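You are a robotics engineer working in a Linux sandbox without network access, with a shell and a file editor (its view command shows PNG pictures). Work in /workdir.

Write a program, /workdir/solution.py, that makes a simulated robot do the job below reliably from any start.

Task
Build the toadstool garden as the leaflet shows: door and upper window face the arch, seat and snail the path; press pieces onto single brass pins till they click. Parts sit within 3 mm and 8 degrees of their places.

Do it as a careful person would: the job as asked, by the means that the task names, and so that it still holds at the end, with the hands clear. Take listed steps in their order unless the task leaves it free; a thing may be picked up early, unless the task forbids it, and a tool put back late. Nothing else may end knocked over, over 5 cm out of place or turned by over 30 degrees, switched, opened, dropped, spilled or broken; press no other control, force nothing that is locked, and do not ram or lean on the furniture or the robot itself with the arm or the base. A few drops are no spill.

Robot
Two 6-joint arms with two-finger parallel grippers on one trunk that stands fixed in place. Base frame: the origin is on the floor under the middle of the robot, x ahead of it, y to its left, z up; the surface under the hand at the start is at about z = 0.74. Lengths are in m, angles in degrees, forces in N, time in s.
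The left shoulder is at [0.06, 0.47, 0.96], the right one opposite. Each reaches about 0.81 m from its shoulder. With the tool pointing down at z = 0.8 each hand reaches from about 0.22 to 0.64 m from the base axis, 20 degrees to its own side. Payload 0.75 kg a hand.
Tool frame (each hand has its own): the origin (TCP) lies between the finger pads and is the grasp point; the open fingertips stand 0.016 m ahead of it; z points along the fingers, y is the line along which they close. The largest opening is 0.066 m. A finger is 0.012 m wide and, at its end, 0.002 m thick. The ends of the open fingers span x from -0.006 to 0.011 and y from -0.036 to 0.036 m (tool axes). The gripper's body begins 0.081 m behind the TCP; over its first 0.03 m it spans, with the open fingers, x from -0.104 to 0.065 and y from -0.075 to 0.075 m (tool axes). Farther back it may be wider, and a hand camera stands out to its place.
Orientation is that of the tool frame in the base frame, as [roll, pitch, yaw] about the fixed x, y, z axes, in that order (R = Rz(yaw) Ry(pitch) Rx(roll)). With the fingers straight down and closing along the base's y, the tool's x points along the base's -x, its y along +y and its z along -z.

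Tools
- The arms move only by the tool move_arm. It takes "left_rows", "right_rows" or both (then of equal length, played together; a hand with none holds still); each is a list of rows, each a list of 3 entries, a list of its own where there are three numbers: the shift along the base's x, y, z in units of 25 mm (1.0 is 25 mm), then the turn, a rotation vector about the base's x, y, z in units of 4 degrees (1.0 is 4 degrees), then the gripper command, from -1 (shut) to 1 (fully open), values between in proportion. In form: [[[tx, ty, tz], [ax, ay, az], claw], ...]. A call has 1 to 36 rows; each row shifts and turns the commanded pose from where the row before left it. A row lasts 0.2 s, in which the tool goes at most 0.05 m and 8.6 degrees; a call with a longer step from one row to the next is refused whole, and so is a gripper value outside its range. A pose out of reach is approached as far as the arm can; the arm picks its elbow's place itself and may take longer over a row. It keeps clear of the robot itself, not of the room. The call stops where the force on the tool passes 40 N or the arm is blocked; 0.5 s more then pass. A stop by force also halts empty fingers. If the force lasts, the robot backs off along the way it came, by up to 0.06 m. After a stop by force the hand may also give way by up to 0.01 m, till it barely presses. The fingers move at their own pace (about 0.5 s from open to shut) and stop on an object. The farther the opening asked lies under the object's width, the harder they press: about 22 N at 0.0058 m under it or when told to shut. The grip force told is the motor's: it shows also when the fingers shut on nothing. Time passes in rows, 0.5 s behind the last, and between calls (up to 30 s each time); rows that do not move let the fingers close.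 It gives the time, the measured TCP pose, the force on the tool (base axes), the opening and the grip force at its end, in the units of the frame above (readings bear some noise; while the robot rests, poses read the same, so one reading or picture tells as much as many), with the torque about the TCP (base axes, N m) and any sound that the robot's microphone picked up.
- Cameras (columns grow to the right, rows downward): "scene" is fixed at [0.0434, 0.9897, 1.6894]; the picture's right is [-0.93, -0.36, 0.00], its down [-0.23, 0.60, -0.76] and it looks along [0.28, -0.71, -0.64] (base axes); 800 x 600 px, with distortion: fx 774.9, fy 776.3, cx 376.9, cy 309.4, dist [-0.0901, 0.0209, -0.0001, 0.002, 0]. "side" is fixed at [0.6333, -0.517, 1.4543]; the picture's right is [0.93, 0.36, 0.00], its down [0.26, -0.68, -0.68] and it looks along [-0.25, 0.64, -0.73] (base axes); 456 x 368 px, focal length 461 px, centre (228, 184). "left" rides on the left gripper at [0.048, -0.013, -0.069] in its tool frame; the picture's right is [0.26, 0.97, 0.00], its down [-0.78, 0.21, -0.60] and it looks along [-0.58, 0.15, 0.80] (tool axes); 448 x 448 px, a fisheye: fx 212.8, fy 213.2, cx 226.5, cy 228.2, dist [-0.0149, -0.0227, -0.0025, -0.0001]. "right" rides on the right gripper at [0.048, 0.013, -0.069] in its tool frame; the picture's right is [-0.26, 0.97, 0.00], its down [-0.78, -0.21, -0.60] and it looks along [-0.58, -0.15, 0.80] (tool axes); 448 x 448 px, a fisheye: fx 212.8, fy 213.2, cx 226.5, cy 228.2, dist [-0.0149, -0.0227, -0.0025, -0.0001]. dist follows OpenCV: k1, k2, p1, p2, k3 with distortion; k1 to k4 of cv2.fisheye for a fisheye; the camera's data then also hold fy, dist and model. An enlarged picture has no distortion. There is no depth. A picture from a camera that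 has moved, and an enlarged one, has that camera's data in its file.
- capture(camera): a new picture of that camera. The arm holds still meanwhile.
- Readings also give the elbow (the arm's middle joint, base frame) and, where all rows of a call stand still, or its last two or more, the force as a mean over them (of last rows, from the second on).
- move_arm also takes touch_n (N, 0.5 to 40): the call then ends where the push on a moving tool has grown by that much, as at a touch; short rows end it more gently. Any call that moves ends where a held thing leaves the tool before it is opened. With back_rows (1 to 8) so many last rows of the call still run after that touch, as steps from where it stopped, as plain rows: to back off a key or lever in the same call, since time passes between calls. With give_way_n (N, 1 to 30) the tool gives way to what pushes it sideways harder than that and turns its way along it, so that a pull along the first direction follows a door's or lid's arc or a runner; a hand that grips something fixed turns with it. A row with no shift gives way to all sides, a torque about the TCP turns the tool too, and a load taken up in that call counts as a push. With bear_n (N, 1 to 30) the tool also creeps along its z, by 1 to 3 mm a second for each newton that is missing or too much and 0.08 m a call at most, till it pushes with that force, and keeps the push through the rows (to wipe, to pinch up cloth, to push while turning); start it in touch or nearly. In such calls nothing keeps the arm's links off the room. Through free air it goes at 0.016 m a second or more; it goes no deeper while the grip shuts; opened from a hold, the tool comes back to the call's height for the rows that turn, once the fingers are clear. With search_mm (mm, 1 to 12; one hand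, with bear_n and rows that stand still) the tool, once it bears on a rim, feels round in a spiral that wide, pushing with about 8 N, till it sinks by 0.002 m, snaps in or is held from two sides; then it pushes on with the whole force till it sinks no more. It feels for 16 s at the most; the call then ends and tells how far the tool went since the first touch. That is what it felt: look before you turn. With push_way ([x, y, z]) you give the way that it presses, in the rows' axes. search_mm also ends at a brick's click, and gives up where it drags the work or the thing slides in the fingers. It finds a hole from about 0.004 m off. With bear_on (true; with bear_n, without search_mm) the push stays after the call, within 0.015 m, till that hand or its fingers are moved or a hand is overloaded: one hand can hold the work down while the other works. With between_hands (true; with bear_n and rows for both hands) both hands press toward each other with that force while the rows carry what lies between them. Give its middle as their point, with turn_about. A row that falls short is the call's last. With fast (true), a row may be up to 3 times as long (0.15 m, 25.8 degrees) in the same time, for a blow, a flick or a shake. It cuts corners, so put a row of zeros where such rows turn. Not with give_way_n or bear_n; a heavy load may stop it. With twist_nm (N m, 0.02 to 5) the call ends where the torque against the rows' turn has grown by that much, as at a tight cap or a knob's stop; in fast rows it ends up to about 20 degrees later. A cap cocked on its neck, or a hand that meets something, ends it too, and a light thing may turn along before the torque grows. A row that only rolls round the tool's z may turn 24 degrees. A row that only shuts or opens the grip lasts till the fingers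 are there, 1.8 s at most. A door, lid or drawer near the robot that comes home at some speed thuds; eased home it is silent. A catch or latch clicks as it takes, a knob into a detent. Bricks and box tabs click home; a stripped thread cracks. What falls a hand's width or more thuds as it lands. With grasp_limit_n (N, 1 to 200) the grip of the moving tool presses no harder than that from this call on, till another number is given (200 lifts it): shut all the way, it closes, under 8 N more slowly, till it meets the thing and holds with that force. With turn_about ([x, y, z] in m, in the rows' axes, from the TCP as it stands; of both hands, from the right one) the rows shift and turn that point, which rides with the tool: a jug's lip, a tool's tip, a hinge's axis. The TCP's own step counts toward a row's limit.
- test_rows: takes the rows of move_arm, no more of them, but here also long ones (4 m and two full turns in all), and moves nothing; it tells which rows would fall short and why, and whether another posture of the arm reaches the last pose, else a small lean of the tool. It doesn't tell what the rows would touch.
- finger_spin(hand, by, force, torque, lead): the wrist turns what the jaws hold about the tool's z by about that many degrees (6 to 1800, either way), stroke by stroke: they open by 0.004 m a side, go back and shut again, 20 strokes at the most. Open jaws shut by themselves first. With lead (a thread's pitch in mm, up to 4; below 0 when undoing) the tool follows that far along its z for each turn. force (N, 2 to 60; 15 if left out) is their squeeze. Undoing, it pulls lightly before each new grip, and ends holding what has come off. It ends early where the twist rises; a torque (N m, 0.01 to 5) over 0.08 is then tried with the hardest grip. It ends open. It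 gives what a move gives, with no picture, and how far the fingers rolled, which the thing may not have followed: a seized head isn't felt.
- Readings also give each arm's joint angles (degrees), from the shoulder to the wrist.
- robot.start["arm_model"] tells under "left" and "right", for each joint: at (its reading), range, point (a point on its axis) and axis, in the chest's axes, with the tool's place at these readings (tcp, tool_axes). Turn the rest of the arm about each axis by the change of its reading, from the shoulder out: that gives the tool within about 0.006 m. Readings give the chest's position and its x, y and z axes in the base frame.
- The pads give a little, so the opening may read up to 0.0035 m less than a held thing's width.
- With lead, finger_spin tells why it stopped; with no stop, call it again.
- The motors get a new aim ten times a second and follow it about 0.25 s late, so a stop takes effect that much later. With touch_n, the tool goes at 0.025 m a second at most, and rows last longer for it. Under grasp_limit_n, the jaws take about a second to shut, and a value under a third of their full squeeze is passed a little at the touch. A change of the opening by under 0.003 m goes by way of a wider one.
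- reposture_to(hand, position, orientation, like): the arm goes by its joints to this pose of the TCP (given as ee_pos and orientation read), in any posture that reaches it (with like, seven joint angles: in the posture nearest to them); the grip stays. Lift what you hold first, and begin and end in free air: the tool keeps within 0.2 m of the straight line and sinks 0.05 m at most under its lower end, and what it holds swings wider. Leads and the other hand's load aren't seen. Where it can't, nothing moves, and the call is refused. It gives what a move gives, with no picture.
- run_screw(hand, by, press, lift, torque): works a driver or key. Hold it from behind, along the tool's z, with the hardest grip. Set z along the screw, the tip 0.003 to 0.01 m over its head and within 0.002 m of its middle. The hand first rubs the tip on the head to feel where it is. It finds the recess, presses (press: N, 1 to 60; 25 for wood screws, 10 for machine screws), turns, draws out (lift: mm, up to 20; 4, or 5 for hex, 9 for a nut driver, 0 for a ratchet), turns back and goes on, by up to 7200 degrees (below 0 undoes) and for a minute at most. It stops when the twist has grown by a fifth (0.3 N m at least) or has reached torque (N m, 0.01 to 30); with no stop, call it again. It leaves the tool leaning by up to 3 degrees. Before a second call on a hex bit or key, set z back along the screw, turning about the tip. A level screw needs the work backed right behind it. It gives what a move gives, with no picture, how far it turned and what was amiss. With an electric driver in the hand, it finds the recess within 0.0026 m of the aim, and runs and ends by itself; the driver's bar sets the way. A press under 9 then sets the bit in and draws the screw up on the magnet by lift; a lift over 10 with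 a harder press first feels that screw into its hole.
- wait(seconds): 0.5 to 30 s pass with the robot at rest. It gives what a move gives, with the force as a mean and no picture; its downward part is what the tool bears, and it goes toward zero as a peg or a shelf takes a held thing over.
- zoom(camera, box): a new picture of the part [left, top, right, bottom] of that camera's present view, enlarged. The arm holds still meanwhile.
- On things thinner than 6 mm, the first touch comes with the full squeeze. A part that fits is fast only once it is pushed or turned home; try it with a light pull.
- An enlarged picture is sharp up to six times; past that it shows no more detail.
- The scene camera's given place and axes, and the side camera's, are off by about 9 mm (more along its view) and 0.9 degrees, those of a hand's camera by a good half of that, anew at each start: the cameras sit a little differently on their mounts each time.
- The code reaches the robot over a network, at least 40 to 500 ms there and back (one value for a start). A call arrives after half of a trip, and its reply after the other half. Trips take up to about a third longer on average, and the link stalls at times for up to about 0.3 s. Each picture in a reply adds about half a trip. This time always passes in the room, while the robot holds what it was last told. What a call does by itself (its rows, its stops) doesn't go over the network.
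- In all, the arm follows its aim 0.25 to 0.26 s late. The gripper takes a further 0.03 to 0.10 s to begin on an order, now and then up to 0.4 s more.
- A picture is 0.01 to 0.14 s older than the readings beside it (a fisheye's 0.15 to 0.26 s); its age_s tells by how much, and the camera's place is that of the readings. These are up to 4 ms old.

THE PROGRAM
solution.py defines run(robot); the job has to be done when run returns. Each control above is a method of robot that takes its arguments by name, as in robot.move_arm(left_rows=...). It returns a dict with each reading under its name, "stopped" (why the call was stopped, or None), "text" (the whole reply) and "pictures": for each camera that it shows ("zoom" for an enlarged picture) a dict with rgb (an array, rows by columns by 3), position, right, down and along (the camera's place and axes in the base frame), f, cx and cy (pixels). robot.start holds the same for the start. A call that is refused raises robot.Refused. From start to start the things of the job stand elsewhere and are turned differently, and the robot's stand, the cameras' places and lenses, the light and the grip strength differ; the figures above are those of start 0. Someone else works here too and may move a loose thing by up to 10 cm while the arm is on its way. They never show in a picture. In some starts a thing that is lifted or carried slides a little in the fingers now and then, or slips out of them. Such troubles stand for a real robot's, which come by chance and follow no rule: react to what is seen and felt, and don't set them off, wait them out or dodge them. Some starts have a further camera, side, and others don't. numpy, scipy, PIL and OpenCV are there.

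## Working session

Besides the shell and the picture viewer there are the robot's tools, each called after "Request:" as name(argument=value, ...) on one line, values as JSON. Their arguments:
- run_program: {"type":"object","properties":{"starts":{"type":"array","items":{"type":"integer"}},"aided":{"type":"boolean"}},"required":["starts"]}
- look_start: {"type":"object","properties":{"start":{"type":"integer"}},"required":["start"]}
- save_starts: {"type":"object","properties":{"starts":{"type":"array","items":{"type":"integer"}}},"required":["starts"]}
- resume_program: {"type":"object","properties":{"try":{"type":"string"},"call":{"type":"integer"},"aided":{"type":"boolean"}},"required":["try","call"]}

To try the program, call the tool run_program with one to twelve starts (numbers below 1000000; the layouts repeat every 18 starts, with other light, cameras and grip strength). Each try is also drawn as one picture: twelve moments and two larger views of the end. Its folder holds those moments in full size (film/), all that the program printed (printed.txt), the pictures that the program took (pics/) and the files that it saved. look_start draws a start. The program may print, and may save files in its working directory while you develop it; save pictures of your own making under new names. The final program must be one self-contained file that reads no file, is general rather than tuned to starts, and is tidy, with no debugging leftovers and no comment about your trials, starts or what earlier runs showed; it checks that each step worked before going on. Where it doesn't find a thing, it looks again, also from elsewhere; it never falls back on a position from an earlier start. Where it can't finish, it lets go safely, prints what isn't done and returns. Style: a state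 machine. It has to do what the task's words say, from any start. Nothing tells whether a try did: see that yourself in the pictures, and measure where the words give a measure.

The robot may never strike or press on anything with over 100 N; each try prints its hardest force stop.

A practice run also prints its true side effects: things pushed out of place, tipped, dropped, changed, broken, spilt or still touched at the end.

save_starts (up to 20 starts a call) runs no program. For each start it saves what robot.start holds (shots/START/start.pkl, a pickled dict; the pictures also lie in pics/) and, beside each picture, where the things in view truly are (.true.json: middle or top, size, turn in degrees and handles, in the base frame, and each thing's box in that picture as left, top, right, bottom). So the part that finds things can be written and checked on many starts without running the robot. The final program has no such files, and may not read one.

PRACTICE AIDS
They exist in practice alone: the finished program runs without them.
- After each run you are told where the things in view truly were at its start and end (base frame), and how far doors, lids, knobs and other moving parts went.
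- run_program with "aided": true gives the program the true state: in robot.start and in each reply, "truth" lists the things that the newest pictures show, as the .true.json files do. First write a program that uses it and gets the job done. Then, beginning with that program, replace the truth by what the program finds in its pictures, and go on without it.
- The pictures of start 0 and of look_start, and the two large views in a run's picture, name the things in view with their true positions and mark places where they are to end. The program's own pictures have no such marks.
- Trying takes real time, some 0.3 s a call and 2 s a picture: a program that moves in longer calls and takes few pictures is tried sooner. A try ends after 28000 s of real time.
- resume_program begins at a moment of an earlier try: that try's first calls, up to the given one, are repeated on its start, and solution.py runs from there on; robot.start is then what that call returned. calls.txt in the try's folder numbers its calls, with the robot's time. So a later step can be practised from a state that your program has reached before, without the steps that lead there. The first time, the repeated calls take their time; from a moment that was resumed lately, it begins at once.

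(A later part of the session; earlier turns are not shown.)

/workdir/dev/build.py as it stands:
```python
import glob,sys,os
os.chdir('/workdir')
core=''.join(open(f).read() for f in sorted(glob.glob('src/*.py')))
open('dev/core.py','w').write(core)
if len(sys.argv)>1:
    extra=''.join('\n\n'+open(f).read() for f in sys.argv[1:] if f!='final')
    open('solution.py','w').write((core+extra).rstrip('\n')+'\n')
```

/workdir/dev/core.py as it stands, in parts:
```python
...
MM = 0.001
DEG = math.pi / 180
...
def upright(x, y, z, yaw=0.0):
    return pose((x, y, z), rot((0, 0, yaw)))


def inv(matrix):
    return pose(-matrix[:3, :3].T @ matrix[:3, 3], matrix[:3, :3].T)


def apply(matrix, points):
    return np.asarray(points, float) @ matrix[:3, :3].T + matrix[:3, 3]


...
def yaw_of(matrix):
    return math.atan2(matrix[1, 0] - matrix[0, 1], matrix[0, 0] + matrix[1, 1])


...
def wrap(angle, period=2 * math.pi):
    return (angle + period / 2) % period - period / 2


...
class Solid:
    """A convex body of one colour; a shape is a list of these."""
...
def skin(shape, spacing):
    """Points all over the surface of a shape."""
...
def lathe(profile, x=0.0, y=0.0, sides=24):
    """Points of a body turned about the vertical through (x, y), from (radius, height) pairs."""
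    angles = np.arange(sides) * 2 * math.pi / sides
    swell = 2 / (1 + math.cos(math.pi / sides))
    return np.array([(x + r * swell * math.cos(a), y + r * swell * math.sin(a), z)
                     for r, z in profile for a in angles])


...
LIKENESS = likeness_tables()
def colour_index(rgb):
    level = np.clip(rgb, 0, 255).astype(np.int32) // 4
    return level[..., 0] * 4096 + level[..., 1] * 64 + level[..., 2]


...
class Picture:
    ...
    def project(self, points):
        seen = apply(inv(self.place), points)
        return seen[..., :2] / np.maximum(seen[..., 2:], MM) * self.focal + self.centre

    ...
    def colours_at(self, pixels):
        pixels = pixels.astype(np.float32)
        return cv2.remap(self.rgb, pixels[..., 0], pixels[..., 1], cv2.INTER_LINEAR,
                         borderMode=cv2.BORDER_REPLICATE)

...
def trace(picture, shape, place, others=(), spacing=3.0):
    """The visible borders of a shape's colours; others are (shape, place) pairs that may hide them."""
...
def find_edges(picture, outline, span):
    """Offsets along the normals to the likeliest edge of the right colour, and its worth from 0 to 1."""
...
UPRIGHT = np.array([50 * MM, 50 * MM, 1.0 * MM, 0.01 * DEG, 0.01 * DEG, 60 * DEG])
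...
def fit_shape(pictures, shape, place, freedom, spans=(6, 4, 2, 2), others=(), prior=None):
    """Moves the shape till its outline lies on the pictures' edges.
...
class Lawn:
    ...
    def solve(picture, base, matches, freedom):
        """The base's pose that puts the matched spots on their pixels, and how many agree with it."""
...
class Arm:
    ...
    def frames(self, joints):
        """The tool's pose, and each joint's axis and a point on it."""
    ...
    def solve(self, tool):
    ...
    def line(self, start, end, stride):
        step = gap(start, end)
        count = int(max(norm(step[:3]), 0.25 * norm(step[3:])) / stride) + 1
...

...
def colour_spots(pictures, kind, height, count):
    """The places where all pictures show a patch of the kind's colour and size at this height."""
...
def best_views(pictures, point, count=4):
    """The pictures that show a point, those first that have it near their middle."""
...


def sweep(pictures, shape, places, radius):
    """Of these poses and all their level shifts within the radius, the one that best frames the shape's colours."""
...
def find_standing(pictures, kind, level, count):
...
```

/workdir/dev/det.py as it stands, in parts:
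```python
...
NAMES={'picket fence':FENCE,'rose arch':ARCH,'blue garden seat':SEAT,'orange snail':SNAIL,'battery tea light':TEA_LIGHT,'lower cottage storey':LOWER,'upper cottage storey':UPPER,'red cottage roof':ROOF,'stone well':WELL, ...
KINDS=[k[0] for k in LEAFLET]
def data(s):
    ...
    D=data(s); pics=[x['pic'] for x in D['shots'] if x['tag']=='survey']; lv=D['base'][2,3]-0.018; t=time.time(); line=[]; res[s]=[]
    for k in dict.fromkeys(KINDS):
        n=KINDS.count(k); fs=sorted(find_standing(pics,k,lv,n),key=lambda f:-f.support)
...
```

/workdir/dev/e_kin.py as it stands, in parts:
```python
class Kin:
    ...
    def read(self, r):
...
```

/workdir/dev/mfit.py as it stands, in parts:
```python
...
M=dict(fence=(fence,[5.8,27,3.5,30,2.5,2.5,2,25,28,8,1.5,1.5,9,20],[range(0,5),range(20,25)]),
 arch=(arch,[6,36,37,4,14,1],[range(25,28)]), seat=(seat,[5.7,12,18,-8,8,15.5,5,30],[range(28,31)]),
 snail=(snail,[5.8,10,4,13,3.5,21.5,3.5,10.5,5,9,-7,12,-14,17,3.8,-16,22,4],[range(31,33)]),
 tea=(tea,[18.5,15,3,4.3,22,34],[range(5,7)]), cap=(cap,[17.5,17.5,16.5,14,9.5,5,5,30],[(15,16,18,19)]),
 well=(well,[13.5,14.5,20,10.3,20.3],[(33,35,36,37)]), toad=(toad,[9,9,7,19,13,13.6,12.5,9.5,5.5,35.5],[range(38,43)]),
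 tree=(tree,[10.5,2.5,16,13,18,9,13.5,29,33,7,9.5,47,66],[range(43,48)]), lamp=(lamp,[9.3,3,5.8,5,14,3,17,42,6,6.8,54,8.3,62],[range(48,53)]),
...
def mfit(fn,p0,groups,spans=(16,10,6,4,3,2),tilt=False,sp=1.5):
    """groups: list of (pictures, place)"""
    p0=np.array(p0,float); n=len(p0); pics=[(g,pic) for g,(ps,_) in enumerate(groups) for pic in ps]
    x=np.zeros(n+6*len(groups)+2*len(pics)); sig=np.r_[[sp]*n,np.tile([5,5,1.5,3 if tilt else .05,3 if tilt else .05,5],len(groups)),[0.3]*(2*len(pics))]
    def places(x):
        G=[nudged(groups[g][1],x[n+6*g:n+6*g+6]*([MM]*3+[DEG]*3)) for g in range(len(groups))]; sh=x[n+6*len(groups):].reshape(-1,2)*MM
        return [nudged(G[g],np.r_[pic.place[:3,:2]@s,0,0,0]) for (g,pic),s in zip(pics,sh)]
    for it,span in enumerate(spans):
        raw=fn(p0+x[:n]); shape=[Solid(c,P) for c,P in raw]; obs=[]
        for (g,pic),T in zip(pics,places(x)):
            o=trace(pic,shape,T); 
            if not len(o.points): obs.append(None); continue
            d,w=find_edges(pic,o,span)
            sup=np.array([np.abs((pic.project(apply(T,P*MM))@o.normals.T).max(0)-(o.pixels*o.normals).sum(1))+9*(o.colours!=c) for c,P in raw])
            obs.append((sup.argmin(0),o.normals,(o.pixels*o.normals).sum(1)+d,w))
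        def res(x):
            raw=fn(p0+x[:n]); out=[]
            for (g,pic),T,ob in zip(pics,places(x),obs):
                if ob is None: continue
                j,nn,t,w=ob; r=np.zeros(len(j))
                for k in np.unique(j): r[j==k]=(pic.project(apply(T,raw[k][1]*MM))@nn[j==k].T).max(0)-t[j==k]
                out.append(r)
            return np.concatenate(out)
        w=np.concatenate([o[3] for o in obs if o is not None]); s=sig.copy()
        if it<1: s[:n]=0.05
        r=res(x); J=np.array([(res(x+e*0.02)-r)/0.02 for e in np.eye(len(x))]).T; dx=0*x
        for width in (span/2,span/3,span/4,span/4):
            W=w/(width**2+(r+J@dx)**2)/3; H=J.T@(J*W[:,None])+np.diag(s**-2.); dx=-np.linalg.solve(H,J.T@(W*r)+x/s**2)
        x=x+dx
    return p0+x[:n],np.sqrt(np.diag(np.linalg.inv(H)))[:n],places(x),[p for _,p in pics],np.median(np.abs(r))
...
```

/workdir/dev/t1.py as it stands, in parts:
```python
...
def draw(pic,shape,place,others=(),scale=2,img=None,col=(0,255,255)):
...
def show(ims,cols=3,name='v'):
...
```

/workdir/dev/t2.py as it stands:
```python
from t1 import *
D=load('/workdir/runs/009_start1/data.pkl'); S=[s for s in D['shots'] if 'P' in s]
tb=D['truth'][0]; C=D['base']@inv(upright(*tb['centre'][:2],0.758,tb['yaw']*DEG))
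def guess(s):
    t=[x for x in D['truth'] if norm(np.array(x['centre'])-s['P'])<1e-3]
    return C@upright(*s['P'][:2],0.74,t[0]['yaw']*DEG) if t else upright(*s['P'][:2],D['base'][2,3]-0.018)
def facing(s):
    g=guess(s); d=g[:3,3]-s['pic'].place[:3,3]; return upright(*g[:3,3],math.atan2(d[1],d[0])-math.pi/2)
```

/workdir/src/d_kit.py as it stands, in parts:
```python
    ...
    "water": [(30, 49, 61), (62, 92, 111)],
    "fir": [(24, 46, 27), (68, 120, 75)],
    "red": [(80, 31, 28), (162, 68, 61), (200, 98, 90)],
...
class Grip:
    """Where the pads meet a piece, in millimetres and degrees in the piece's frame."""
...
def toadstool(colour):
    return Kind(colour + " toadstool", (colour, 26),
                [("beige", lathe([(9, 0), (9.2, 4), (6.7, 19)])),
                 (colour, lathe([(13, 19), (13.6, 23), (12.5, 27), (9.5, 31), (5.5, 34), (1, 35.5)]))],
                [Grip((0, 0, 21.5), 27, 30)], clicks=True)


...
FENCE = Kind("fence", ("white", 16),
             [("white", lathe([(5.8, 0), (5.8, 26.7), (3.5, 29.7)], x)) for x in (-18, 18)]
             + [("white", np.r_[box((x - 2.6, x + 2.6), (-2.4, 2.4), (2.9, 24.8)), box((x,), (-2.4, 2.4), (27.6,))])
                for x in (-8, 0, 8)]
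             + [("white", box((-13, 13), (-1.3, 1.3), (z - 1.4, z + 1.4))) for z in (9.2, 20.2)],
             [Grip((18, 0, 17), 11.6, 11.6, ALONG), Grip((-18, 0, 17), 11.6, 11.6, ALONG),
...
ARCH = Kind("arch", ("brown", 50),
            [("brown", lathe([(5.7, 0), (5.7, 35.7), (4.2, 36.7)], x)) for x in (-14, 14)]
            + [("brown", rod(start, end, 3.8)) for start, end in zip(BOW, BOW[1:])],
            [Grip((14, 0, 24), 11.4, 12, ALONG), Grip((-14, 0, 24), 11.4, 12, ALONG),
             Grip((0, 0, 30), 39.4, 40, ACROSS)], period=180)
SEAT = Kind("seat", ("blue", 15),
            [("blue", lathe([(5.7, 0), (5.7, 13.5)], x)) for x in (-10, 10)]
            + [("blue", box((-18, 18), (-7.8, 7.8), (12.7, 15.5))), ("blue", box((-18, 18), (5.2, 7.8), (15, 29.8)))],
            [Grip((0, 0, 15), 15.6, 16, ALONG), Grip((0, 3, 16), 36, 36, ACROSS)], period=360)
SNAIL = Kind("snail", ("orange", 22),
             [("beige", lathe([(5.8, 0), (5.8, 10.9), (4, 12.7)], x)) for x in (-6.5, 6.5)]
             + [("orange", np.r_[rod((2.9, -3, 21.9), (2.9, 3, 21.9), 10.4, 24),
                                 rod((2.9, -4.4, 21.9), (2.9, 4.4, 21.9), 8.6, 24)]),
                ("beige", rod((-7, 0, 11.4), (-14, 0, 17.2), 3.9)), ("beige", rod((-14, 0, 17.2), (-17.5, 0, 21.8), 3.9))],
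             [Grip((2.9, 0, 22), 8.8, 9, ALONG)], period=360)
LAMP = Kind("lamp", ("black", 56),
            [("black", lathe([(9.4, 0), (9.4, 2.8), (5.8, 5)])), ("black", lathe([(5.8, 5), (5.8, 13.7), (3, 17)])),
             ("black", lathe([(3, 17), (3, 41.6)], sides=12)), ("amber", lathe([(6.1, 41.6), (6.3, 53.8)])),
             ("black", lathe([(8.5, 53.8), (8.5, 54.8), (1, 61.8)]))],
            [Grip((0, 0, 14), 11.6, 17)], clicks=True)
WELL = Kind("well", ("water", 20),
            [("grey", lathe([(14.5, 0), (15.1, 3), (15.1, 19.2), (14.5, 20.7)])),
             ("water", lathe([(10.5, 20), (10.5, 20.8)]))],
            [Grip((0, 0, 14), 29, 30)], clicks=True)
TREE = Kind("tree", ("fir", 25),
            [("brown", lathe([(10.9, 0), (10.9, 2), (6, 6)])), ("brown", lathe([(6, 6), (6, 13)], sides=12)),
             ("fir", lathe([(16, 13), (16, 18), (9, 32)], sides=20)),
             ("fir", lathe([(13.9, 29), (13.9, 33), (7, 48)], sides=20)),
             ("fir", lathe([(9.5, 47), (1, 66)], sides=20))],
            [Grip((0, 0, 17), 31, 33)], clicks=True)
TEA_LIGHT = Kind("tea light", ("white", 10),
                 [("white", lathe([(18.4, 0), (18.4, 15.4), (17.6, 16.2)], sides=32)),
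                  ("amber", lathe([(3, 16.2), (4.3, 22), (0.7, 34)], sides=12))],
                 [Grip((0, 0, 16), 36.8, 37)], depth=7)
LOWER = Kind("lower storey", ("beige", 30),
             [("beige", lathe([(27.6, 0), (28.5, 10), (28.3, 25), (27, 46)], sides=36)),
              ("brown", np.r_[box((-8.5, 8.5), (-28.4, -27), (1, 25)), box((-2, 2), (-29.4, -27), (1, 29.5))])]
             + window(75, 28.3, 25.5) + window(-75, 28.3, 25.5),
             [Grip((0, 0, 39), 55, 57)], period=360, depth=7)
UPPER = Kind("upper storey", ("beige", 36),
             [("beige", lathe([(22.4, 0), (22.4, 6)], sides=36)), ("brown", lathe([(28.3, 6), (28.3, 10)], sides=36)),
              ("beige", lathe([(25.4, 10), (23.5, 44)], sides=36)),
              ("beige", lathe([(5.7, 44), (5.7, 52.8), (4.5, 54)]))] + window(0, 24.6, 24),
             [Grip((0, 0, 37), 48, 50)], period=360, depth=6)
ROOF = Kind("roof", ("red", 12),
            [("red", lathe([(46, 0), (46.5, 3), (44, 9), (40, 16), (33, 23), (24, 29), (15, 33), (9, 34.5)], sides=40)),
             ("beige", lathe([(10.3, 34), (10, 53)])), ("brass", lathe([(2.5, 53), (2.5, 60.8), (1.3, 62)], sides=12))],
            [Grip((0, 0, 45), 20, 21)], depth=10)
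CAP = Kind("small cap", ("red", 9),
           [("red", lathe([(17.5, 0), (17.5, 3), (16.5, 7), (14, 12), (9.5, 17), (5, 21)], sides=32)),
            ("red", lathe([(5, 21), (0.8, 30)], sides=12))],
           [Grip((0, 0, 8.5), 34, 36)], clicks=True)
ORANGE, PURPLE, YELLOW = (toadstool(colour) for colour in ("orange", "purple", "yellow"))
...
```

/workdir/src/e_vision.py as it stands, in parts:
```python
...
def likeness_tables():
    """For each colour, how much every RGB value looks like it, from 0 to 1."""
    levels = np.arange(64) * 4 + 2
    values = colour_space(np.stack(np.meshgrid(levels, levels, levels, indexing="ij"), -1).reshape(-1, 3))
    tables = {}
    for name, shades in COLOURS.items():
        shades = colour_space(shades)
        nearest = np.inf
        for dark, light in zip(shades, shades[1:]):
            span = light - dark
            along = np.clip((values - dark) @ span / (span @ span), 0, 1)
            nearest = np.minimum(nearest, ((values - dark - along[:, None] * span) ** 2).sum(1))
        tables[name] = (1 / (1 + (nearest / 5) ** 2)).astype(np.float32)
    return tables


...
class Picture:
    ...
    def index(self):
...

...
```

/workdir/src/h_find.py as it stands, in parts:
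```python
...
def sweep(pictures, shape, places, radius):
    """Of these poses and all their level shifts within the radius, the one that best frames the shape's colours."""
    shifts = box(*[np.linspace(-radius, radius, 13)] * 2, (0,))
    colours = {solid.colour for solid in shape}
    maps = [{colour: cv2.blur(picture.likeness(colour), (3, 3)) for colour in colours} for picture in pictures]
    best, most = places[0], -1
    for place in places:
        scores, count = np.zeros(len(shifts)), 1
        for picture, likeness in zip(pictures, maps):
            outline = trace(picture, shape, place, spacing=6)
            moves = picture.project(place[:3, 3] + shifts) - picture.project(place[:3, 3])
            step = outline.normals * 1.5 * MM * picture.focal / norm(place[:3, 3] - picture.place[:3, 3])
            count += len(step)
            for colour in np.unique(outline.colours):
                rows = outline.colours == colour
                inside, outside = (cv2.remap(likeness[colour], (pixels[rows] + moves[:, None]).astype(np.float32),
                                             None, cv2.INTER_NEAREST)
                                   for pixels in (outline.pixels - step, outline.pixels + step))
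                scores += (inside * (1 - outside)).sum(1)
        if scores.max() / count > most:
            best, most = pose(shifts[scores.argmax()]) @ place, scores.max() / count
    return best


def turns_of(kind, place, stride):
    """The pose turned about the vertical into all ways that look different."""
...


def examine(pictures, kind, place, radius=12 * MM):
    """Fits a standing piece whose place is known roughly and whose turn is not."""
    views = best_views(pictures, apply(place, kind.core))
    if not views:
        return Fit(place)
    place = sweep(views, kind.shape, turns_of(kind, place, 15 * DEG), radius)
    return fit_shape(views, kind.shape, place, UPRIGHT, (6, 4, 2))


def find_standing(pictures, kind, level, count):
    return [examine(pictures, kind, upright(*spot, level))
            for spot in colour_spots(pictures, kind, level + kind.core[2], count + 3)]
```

```bash
cd /workdir/dev && cat > m4.py <<'E'
from mfit import *
def fitk(k,fn,p0,g,sp=1.5,spans=(16,10,6,4,3,2,2)):
    g=list(g); pics=[S[i]['pic'] for i in g]; sh=[Solid(c,P) for c,P in fn(np.array(p0,float))]
    T=guess(S[g[0]]); T[2,3]=D['base'][2,3]-0.018
    f=fit_shape(pics,sh,sweep(pics,sh,[T],0.012),UPRIGHT*[1,1,.3,1,1,.05],(20,10,6))
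    p,sd,Ts,pics,e=mfit(fn,p0,[(pics,f.place)],spans,sp=sp); print(k,round(e,2),' '.join(f'{a:.1f}'+('?' if b>0.25 else '') for a,b in zip(p,sd)),'z',round((Ts[0][2,3]-D['base'][2,3]+0.018)*1000,1))
    sh=[Solid(c,P) for c,P in fn(p)]
    return [draw(pic,sh,T,scale=1)[::-1,::-1][30:-30,30:-30] for pic,T in list(zip(pics,Ts))[1:2]]
ims=[]
def tree(p): return [('brown',lathe([(p[0],0),(p[0],p[1]),(6,6)])),('fir',lathe([(p[13],p[3]-4),(p[2],p[3]),(p[2],p[4]),(p[5],32)],sides=20)),('fir',lathe([(p[6],p[7]),(p[6],p[8]),(p[9],48)],sides=20)),('fir',lathe([(p[10],p[11]),(1,p[12])],sides=20))]
ims+=fitk('tree',tree,[10.5,2.5,16,13,18,9,13.5,29,33,7,9.5,47,66,12],range(43,48),2.5)
for k in('roof','cap','toad','lower'): ims+=fitk(k,M[k][0],M[k][1],M[k][2][0],2)
show(ims,3)
E
sed -i 's/\[5,5,1.5,3 if tilt/[5,5,0.3,3 if tilt/' mfit.py; python m4.py
```

```text
tree 0.66 10.9 2.0? 16.3 15.5 18.6? 10.9? 13.9 30.0? 33.6? 7.8? 9.5 48.1 66.0 12.1? z -0.0
roof 0.26 46.0? 47.0 44.9 40.5 33.2 23.4? 15.0? 35.0? 10.5 10.1 52.3 60.4 z 1.2
cap 0.72 16.9 17.6 17.6 15.1 11.2 5.4 3.9? 29.6? z 1.4
toad 0.47 9.2 9.2 7.0 19.3 12.5 13.6 13.1 11.4 7.3 35.5? z 0.8
lower 1.12 29.2 28.0? 27.0? 27.8 44.9 z 0.9
```

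View /workdir/dev/v.png

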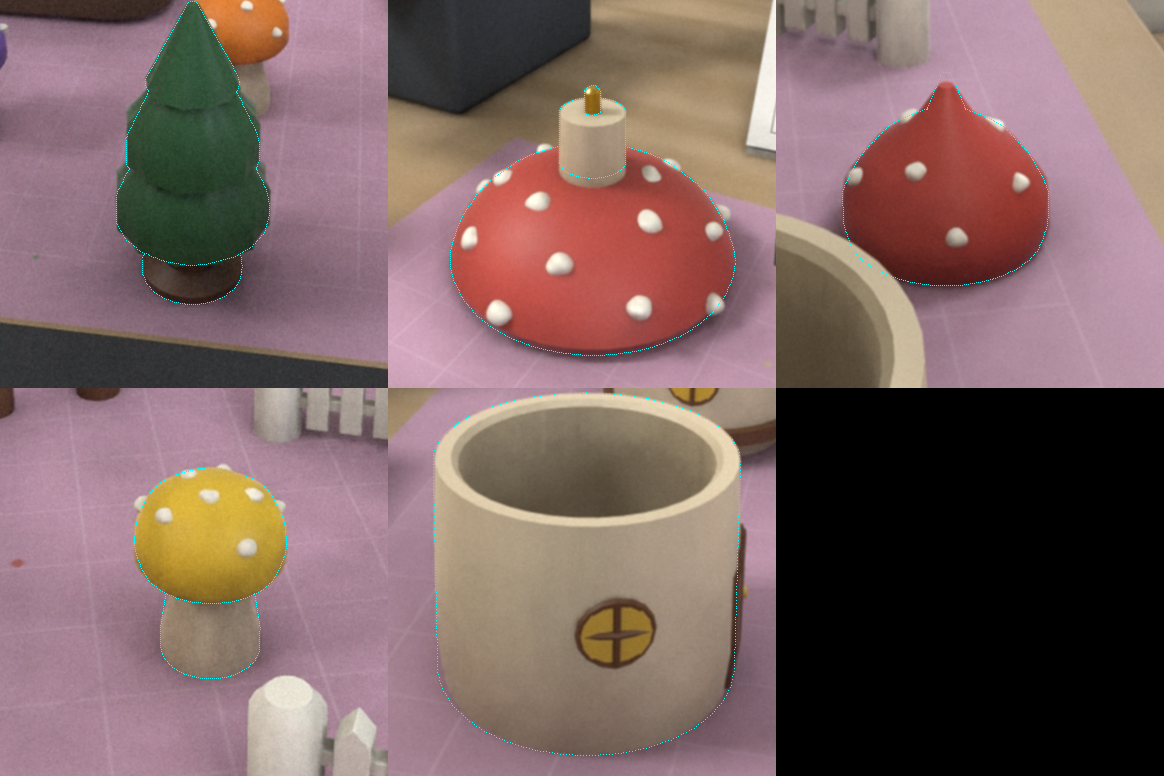

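```bash
cd /workdir && python - <<'E'
p='src/d_kit.py'; s=open(p).read()
def rep(a,b):
    global s
    assert a in s,a; s=s.replace(a,b)
rep('''[("brown", lathe([(10.9, 0), (10.9, 2), (6, 6)])), ("brown", lathe([(6, 6), (6, 13)], sides=12)),
             ("fir", lathe([(16, 13), (16, 18), (9, 32)], sides=20)),
             ("fir", lathe([(13.9, 29), (13.9, 33), (7, 48)], sides=20)),
             ("fir", lathe([(9.5, 47), (1, 66)], sides=20))],''','''[("brown", lathe([(10.9, 0), (10.9, 2), (6, 11)])),
             ("fir", lathe([(12, 11.5), (16.2, 15.5), (16.2, 18.6), (10.9, 32)], sides=20)),
             ("fir", lathe([(13.9, 30), (13.9, 33.6), (8.3, 48)], sides=20)),
             ("fir", lathe([(9.5, 48), (1, 66)], sides=20))],''')
rep('[(46, 0), (46.5, 3), (44, 9), (40, 16), (33, 23), (24, 29), (15, 33), (9, 34.5)]','[(46, 0), (47, 4), (44.9, 10), (40.5, 17), (33.2, 24), (23.4, 30), (15, 33.5), (9, 35)]')
rep('(10.3, 34), (10, 53)','(10.5, 34), (10.1, 53)')
rep('[(17.5, 0), (17.5, 3), (16.5, 7), (14, 12), (9.5, 17), (5, 21)]','[(16.9, 0), (17.6, 4), (17.4, 8), (15.1, 13), (11.2, 18), (5.4, 22)]')
rep('[(5, 21), (0.8, 30)]','[(4.2, 22), (0.8, 29)]')
rep('[(9, 0), (9.2, 4), (6.7, 19)]','[(9.2, 0), (9.2, 4), (7, 20)]')
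rep('[(13, 19), (13.6, 23), (12.5, 27), (9.5, 31), (5.5, 34), (1, 35.5)]','[(12.5, 20), (13.6, 23.5), (13.1, 27.5), (11.2, 31.5), (7.2, 34.5), (1, 36)]')
rep('Grip((0, 0, 21.5), 27, 30)','Grip((0, 0, 24), 27, 30)')
open(p,'w').write(s)
p='src/h_find.py'; s=open(p).read()
rep('''def examine(pictures, kind, place, radius=12 * MM):''','''def examine(pictures, kind, place):''')
rep('''    place = sweep(views, kind.shape, turns_of(kind, place, 15 * DEG), radius)
''','''    if kind.radius > 16 * MM:
        place = sweep(views, kind.shape, turns_of(kind, place, 30 * DEG)[:6], kind.radius)
    place = sweep(views, kind.shape, turns_of(kind, place, 15 * DEG), 9 * MM)
''')
rep('''            step = outline.normals * 1.5 * MM * picture.focal''','''            step = outline.normals * radius / 7 * picture.focal''')
open(p,'w').write(s)
E
python dev/build.py && cd dev && python det.py 0 1 2 3 4 6 7
```

```text
0 5.5 fence 92,92,88,81,31x|arch 88,22x|snail 87,28x|seat 91,51x|lamp 92,0|well 90,23x|orang 85,26x|purpl 83,36x|yello 86,41x|tea l 25x,25x|tree 38,34,28|lower 41x,40x|upper 95Y,21x|roof 87,84|small 84,39
1 5.9 fence 84,84,82,77,28x|arch 78,31x|snail 87,32x|seat 89,21x|lamp 93,0|well 88,20x|orang 72,38x|purpl 77,25x|yello 80,26x|tea l 25x,22x|tree 34,32,30|lower 78,37x|upper 93Y,32x|roof 79,26x|small 83,57
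2 5.3 fence 90,86,86,25x,0x|arch 91,40x|snail 58,31x|seat 92,27x|lamp 91,11|well 80,18x|orang 76,24x|purpl 84,24x|yello 77,26x|tea l 22x,21x|tree 48,29,11|lower 36x,35x|upper 85Y,24x|roof 77,76|small 80,56
3 5.4 fence 83,82,50x,28x,0x|arch 88,42x|snail 83,35x|seat 84,32x|lamp 94,0|well 90,29x|orang 81,31x|purpl 79,30x|yello 82,34x|tea l 90,30x|tree 43,41,28|lower 32x,25x|upper 87Y,19x|roof 74,73|small 80,27
4 5.0 fence 90,87,87,85,60x|arch 89,43x|snail 72,31x|seat 82,33x|lamp 86,13|well 84,19x|orang 78,34x|purpl 81,30x|yello 72,32x|tea l 29x,17x|tree 27,22,8|lower 72,35x|upper 83,27x|roof 75,74|small 73,52
6 5.2 fence 90,90,90,86,31x|arch 86,40x|snail 75,35x|seat 88,34x|lamp 93,0|well 88,14x|orang 89,22x|purpl 85,27x|yello 84,28x|tea l 25x,22x|tree 38,38,20|lower 81,70|upper 34x,31x|roof 79,29x|small 88,45
7 7.5 fence 91,90,90,24x,0x|arch 85,45x|snail 87,36x|seat 92,35x|lamp 93,17|well 91,30x|orang 87,23x|purpl 82,23x|yello 80,32x|tea l 84,22x|tree 40,34,34|lower 80,34x|upper 92Y,38x|roof 80,79|small 79,26
```

```bash
cd /workdir/dev && cat > det2.py <<'E'
from det import *
ims=[]
def crop(p,k,T):
    im=draw(p,k.shape,T,scale=2); c=(p.project(apply(T,k.core))*2).astype(int); im=np.pad(im,((130,130),(130,130),(0,0))); return im[c[1]:c[1]+260,c[0]:c[0]+260][::-1,::-1]
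for s,ks in ((0,(TEA_LIGHT,LOWER,TREE)),(3,(LOWER,FENCE)),(2,(FENCE,TEA_LIGHT)),(7,(FENCE,)),(6,(UPPER,)),(4,(TREE,))):
    D=data(s); pics=[x['pic'] for x in D['shots'] if x['tag']=='survey']; lv=D['base'][2,3]-0.018
    tb=D['truth'][0]; C=D['base']@inv(upright(*tb['centre'][:2],0.758,tb['yaw']*DEG))
    for k in ks:
        sp=colour_spots(pics,k,lv+k.core[2],20); fs=find_standing(pics,k,lv,KINDS.count(k))
        if k is TREE:
            f=max(fs,key=lambda f:f.support); ims.append(crop(best_views(pics,f.place[:3,3])[0],k,f.place)); continue
        for x in D['truth']:
            if NAMES.get(x['name']) is k and not any(norm(f.place[:2,3]-x['centre'][:2])<0.012 for f in fs):
                T=C@upright(*x['centre'][:2],0.74,x['yaw']*DEG); d=norm(sp-T[:2,3],axis=1); v=best_views(pics,apply(T,k.core)); print(s,k.name,x['centre'],'rank',d.argmin(),round(d.min()*1000),'views',len(v),round(examine(pics,k,T).support,2))
                if v: ims.append(crop(v[0],k,T))
show(ims,5)
E
python det2.py
```

```text
0 tea light [0.309, 0.095, 0.757] rank 4 10 views 4 0.98
0 lower storey [0.397, 0.291, 0.763] rank 7 22 views 2 0.76
3 lower storey [0.402, 0.21, 0.763] rank 4 20 views 4 0.69
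3 fence [0.588, -0.269, 0.755] rank 9 13 views 4 0.89
3 fence [0.313, -0.248, 0.755] rank 12 16 views 3 0.81
2 fence [0.611, -0.115, 0.755] rank 8 11 views 4 0.89
2 fence [0.692, -0.188, 0.755] rank 10 7 views 4 0.87
2 tea light [0.321, -0.079, 0.757] rank 4 8 views 3 0.94
7 fence [0.467, -0.247, 0.755] rank 8 12 views 4 0.89
6 upper storey [0.512, 0.319, 0.767] rank 4 9 views 3 0.83
```

View /workdir/dev/v.png

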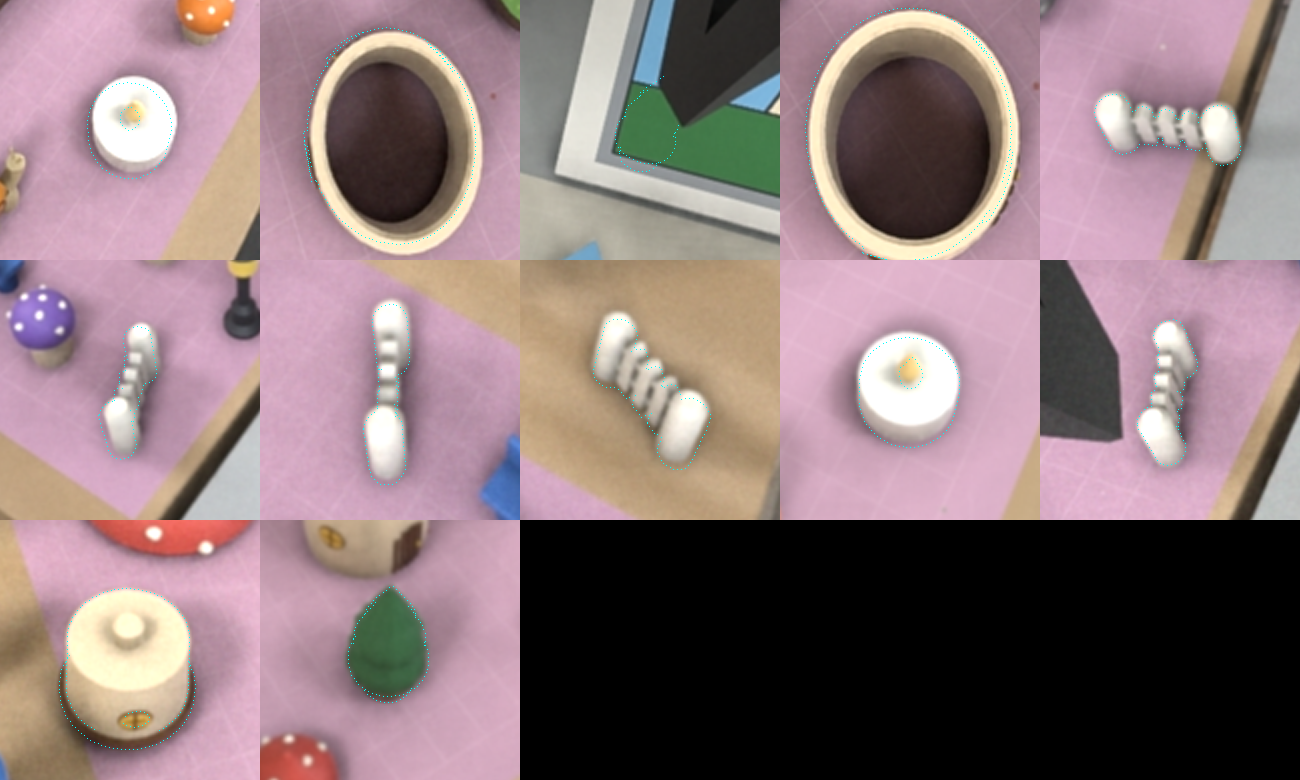

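```bash
cd /workdir/dev && cat > det3.py <<'E'
from det import *
for s in (4,6):
    D=data(s); pics=[x['pic'] for x in D['shots'] if x['tag']=='survey']; lv=D['base'][2,3]-0.018
    f=max(find_standing(pics,TREE,lv,2),key=lambda f:f.support); print(f.place[:3,3]*1000,lv)
    for p in best_views(pics,f.place[:3,3])[:2]:
        o=trace(p,TREE.shape,f.place); d,w=find_edges(p,o,3); z=o.points[:,2]*1000
        print([(a,round(float(np.median(d[m])),1),round(float(np.median(w[m])),2),int(m.sum())) for a,b in((0,11),(11,16),(16,25),(25,35),(35,49),(49,70)) if (m:=(z>=a)&(z<b)).any()])
        i=len(d)//2; c=p.colours_at(o.pixels[i]+o.normals[i]*np.arange(-6,3)[None,:,None])[0]; print(c.astype(int).tolist(),LIKENESS['fir'][colour_index(c)])
E
python det3.py
```

```text
[331.26 280.55 739.61] 0.7401076109008005
[(0, -0.1, 0.05, 11), (11, -0.3, 0.05, 19), (16, 0.8, 0.07, 9), (25, 0.9, 0.07, 9), (35, 1.0, 0.06, 15), (49, -0.4, 0.16, 7)]
[[47, 72, 47], [47, 72, 47], [47, 70, 46], [46, 68, 45], [46, 64, 44], [50, 62, 46], [61, 64, 55], [76, 70, 68], [91, 76, 81]] [0.79 0.79 0.38 0.38 0.14 0.02 0.01 0.   0.  ]
[(0, 0.3, 0.77, 11), (11, 0.4, 0.06, 15), (16, 0.5, 0.14, 6), (25, -0.0, 0.16, 8), (35, 0.9, 0.28, 12), (49, 0.1, 0.41, 2)]
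[[54, 83, 60], [51, 80, 58], [50, 77, 55], [49, 76, 54], [50, 74, 53], [52, 69, 50], [58, 63, 48], [66, 59, 47], [75, 58, 51]] [0.16 0.57 0.42 0.42 0.16 0.04 0.01 0.   0.  ]
[295.67 216.17 740.32] 0.74001251535024
[(0, -0.5, 0.16, 12), (11, -0.5, 0.08, 18), (16, -0.0, 0.12, 10), (25, 0.9, 0.1, 10), (35, 1.1, 0.05, 13), (49, 0.3, 0.15, 10)]
[[57, 84, 57], [56, 83, 57], [55, 81, 56], [57, 78, 55], [61, 75, 58], [71, 76, 66], [87, 81, 79], [99, 84, 88], [107, 87, 94]] [0.28 0.12 0.28 0.07 0.01 0.01 0.   0.   0.  ]
[(11, -0.2, 0.24, 27), (16, 0.7, 0.03, 23), (25, 1.0, 0.01, 27), (35, 2.6, 0.01, 2)]
[[52, 75, 52], [52, 75, 52], [53, 75, 53], [54, 74, 54], [60, 75, 57], [73, 79, 68], [93, 87, 86], [108, 93, 99], [115, 93, 104]] [0.07 0.07 0.07 0.07 0.01 0.   0.   0.   0.  ]
```

```bash
cd /workdir && cat > dev/ed.py <<'E'
class Ed:
    def __init__(s,p): s.p='/workdir/'+p; s.s=open(s.p).read()
    def __enter__(s): return s
    def __call__(s,a,b):
        assert s.s.count(a)==1,(s.s.count(a),a); s.s=s.s.replace(a,b)
    def cut(s,a,b,new):
        i=s.s.index(a); j=len(s.s) if b is None else s.s.index(b,i); s.s=s.s[:i]+new+s.s[j:]
    def __exit__(s,t,*a):
        if t is None: open(s.p,'w').write(s.s)
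E
cd dev && python - <<'E'
from ed import Ed
with Ed('src/d_kit.py') as e: e('[(24, 46, 27), (68, 120, 75)]','[(24, 37, 23), (52, 78, 52), (74, 108, 74)]')
with Ed('src/e_vision.py') as e:
    e("        tables[name] = (1 / (1 + (nearest / 5) ** 2))","        leeway = 4 + 0.06 * np.sum(shades[-1, :2] ** 2)\n        tables[name] = (1 / (1 + (nearest / leeway) ** 2))")
with Ed('src/h_find.py') as e:
    e.cut('def find_standing',None,'''@dataclass(eq=False)
class Piece:
    kind: Kind
    place: np.ndarray

    @property
    def core(self):
        return apply(self.place, self.kind.core)

    def covers(self, point):
        """Whether a point lies in the piece or close above or beside it."""
        return norm(apply(self.place, self.kind.skin[::8])[:, :2] - point[:2], axis=1).min() < 5 * MM


def find_standing(pictures, kind, level, count, known):
    """Up to count pieces of a kind that stand on this level and are not among the known ones."""
    sure, doubtful = [], []
    for spot in colour_spots(pictures, kind, level + kind.core[2], 24):
        if len(sure) < count and not any(piece.covers(spot) for piece in known + sure):
            fit = examine(pictures, kind, upright(*spot, level))
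            if fit.length > 40 and not any(piece.covers(fit.place[:2, 3]) for piece in known + sure):
                if fit.support > 0.68:
                    sure.append(Piece(kind, fit.place))
                elif fit.support > 0.5:
                    doubtful.append(fit)
    for fit in sorted(doubtful, key=lambda fit: -fit.support):
        if len(sure) < count and not any(piece.covers(fit.place[:2, 3]) for piece in sure):
            sure.append(Piece(kind, fit.place))
    return sure


''')
with Ed('dev/det.py') as e:
    e.cut("    for k in dict.fromkeys(KINDS):","    print(s,","""    known=[]
    for k in (ROOF,UPPER,LOWER,TEA_LIGHT,TREE,CAP,WELL,SEAT,PURPLE,YELLOW,ORANGE,SNAIL,LAMP,ARCH,FENCE):
        n=KINDS.count(k); fs=find_standing(pics,k,lv,n,known); known+=fs
        tr=[x for x in D['truth'] if NAMES.get(x['name']) is k]
        def tag(f):
            if not tr: return ''
            x=min(tr,key=lambda x:norm(f.place[:2,3]-x['centre'][:2]))
            if norm(f.place[:2,3]-x['centre'][:2])>0.014: return 'x'
            return 'Y' if k.period and abs(wrap(yaw_of(f.place)-x['yaw']*DEG,k.period))>6*DEG else ''
        line.append(k.name[:3]+','.join(f'{fit_shape(best_views(pics,f.core),k.shape,f.place,UPRIGHT,(2,)).support*100:.0f}'+tag(f) for f in fs)+'?'*(n-len(fs))); res[s]+=[(k.name,f.place) for f in fs]
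""")
E
python build.py && python det.py 0 1 2 3 4 6 7
```

```text
0 5.1 roo87|upp95Y|low75Y|tea98|tre67,69|sma89|wel92|sea94|pur83|yel86|ora86|sna85|lam92|arc89|fen80,87,92,88
1 5.3 roo83|upp93Y|low82|tea99|tre86,63|sma91|wel88|sea89|pur77|yel82|ora73|sna85|lam92|arc79|fen81,85,92,83
2 6.6 roo80|upp86Y|low74Y|tea93|tre73,84|sma85|wel79|sea94|pur85|yel80|ora80|sna58|lam92|arc88|fen90,85,88,89
3 6.3 roo76|upp85Y|low73|tea91|tre73,67|sma84|wel91|sea86|pur79|yel86|ora82|sna84|lam93|arc89|fen82,83,89,81
4 4.0 roo85|upp81|low73|tea92|tre64,71|sma84|wel85|sea87|pur82|yel77|ora80|sna73|lam86|arc90|fen90,86,87,88
6 4.6 roo86|upp83|low79|tea84|tre72,64|sma91|wel87|sea92|pur85|yel87|ora89|sna76|lam93|arc87|fen90,88,91,88
7 4.7 roo81|upp92Y|low81|tea85|tre70,64|sma82|wel91|sea94|pur81|yel82|ora87|sna85|lam93|arc86|fen91,91,89,89
```

```bash
cd /workdir/dev
cat > stiff.py <<'E'
from det import *
for s in (2,6):
  D=data(s); Z=[l for l in D['log'] if l[0]=='zoom']
  for side in('left','right'):
    a=D['A'][side]; R=[]
    for sh,z in zip(D['shots'],Z):
        if sh['side']!=side: continue
        r=z[2]; T,ax,pt=a.frames(sh['q']); F,M=np.array(r[side+'_ft_force']),np.array(r[side+'_ft_torque'])
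        tau=np.cross(ax,T[:3,3]-pt)@F+ax@M; lev=-np.cross(ax,T[:3,3]-0.12*T[:3,2]-pt)[:,2]
        R.append((a.solve(sh['aim'])-sh['q'],tau,lev,sh['senses']))
    R=np.array(R); o=''
    for j in range(6):
        X=np.c_[R[:,1,j],R[:,2,j],np.ones(len(R))]; c=np.linalg.lstsq(X,R[:,0,j],rcond=None)[0]; e=R[:,0,j]-X@c
        o+=f' | k{-1/c[0]:.0f} dr{c[1]/DEG:.1f} e{e.std()/DEG:.2f} tau{np.abs(R[:,1,j]).mean():.2f}'
    print(s,side,o)
E
python stiff.py
```

```text
Traceback (most recent call last):
  File "/workdir/dev/stiff.py", line 8, in <module>
    r=z[2]; T,ax,pt=a.frames(sh['q']); F,M=np.array(r[side+'_ft_force']),np.array(r[side+'_ft_torque'])
                                                    ~^^^^^^^^^^^^^^^^^^
KeyError: 'left_ft_force'
```

```bash
cd /workdir/dev && sed -i "s/Z=\[l for l in D\['log'\] if l\[0\]=='zoom'\]/Z=[p for p,l in zip(D['log'],D['log'][1:]) if l[0]=='zoom']; print(list(D['log'][-2][2]))/" stiff.py && python stiff.py
```

```text
['stopped', 'text', '1.94 times; it has an f, cx and cy of its own']
2 left  | k556 dr0.0 e0.15 tau0.31 | k-253 dr-1.6 e0.60 tau0.97 | k334 dr-2.7 e0.35 tau2.86 | k-191 dr-2.7 e0.17 tau0.12 | k-6635 dr-5.0 e0.27 tau1.94 | k12 dr-0.0 e0.22 tau0.07
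2 right  | k475 dr0.0 e0.18 tau0.43 | k-80 dr-2.7 e0.41 tau0.95 | k439 dr17.0 e0.38 tau3.04 | k136 dr-6.6 e0.14 tau0.13 | k1716 dr-4.6 e0.31 tau2.45 | k17 dr0.0 e0.20 tau0.06
['stopped', 'text', '1.95 times; it has an f, cx and cy of its own']
6 left  | k191 dr0.0 e0.15 tau0.31 | k-304 dr-0.7 e0.72 tau0.69 | k312 dr-13.3 e0.62 tau2.40 | k-246 dr-6.9 e0.15 tau0.10 | k16244 dr-9.7 e0.38 tau1.68 | k17 dr0.0 e0.29 tau0.06
6 right  | k446 dr0.0 e0.26 tau0.41 | k-100 dr-2.3 e0.38 tau1.15 | k290 dr-6.2 e0.41 tau3.28 | k1572 dr-4.7 e0.13 tau0.08 | k-1496 dr-9.3 e0.36 tau2.46 | k29 dr0.0 e0.17 tau0.07
```

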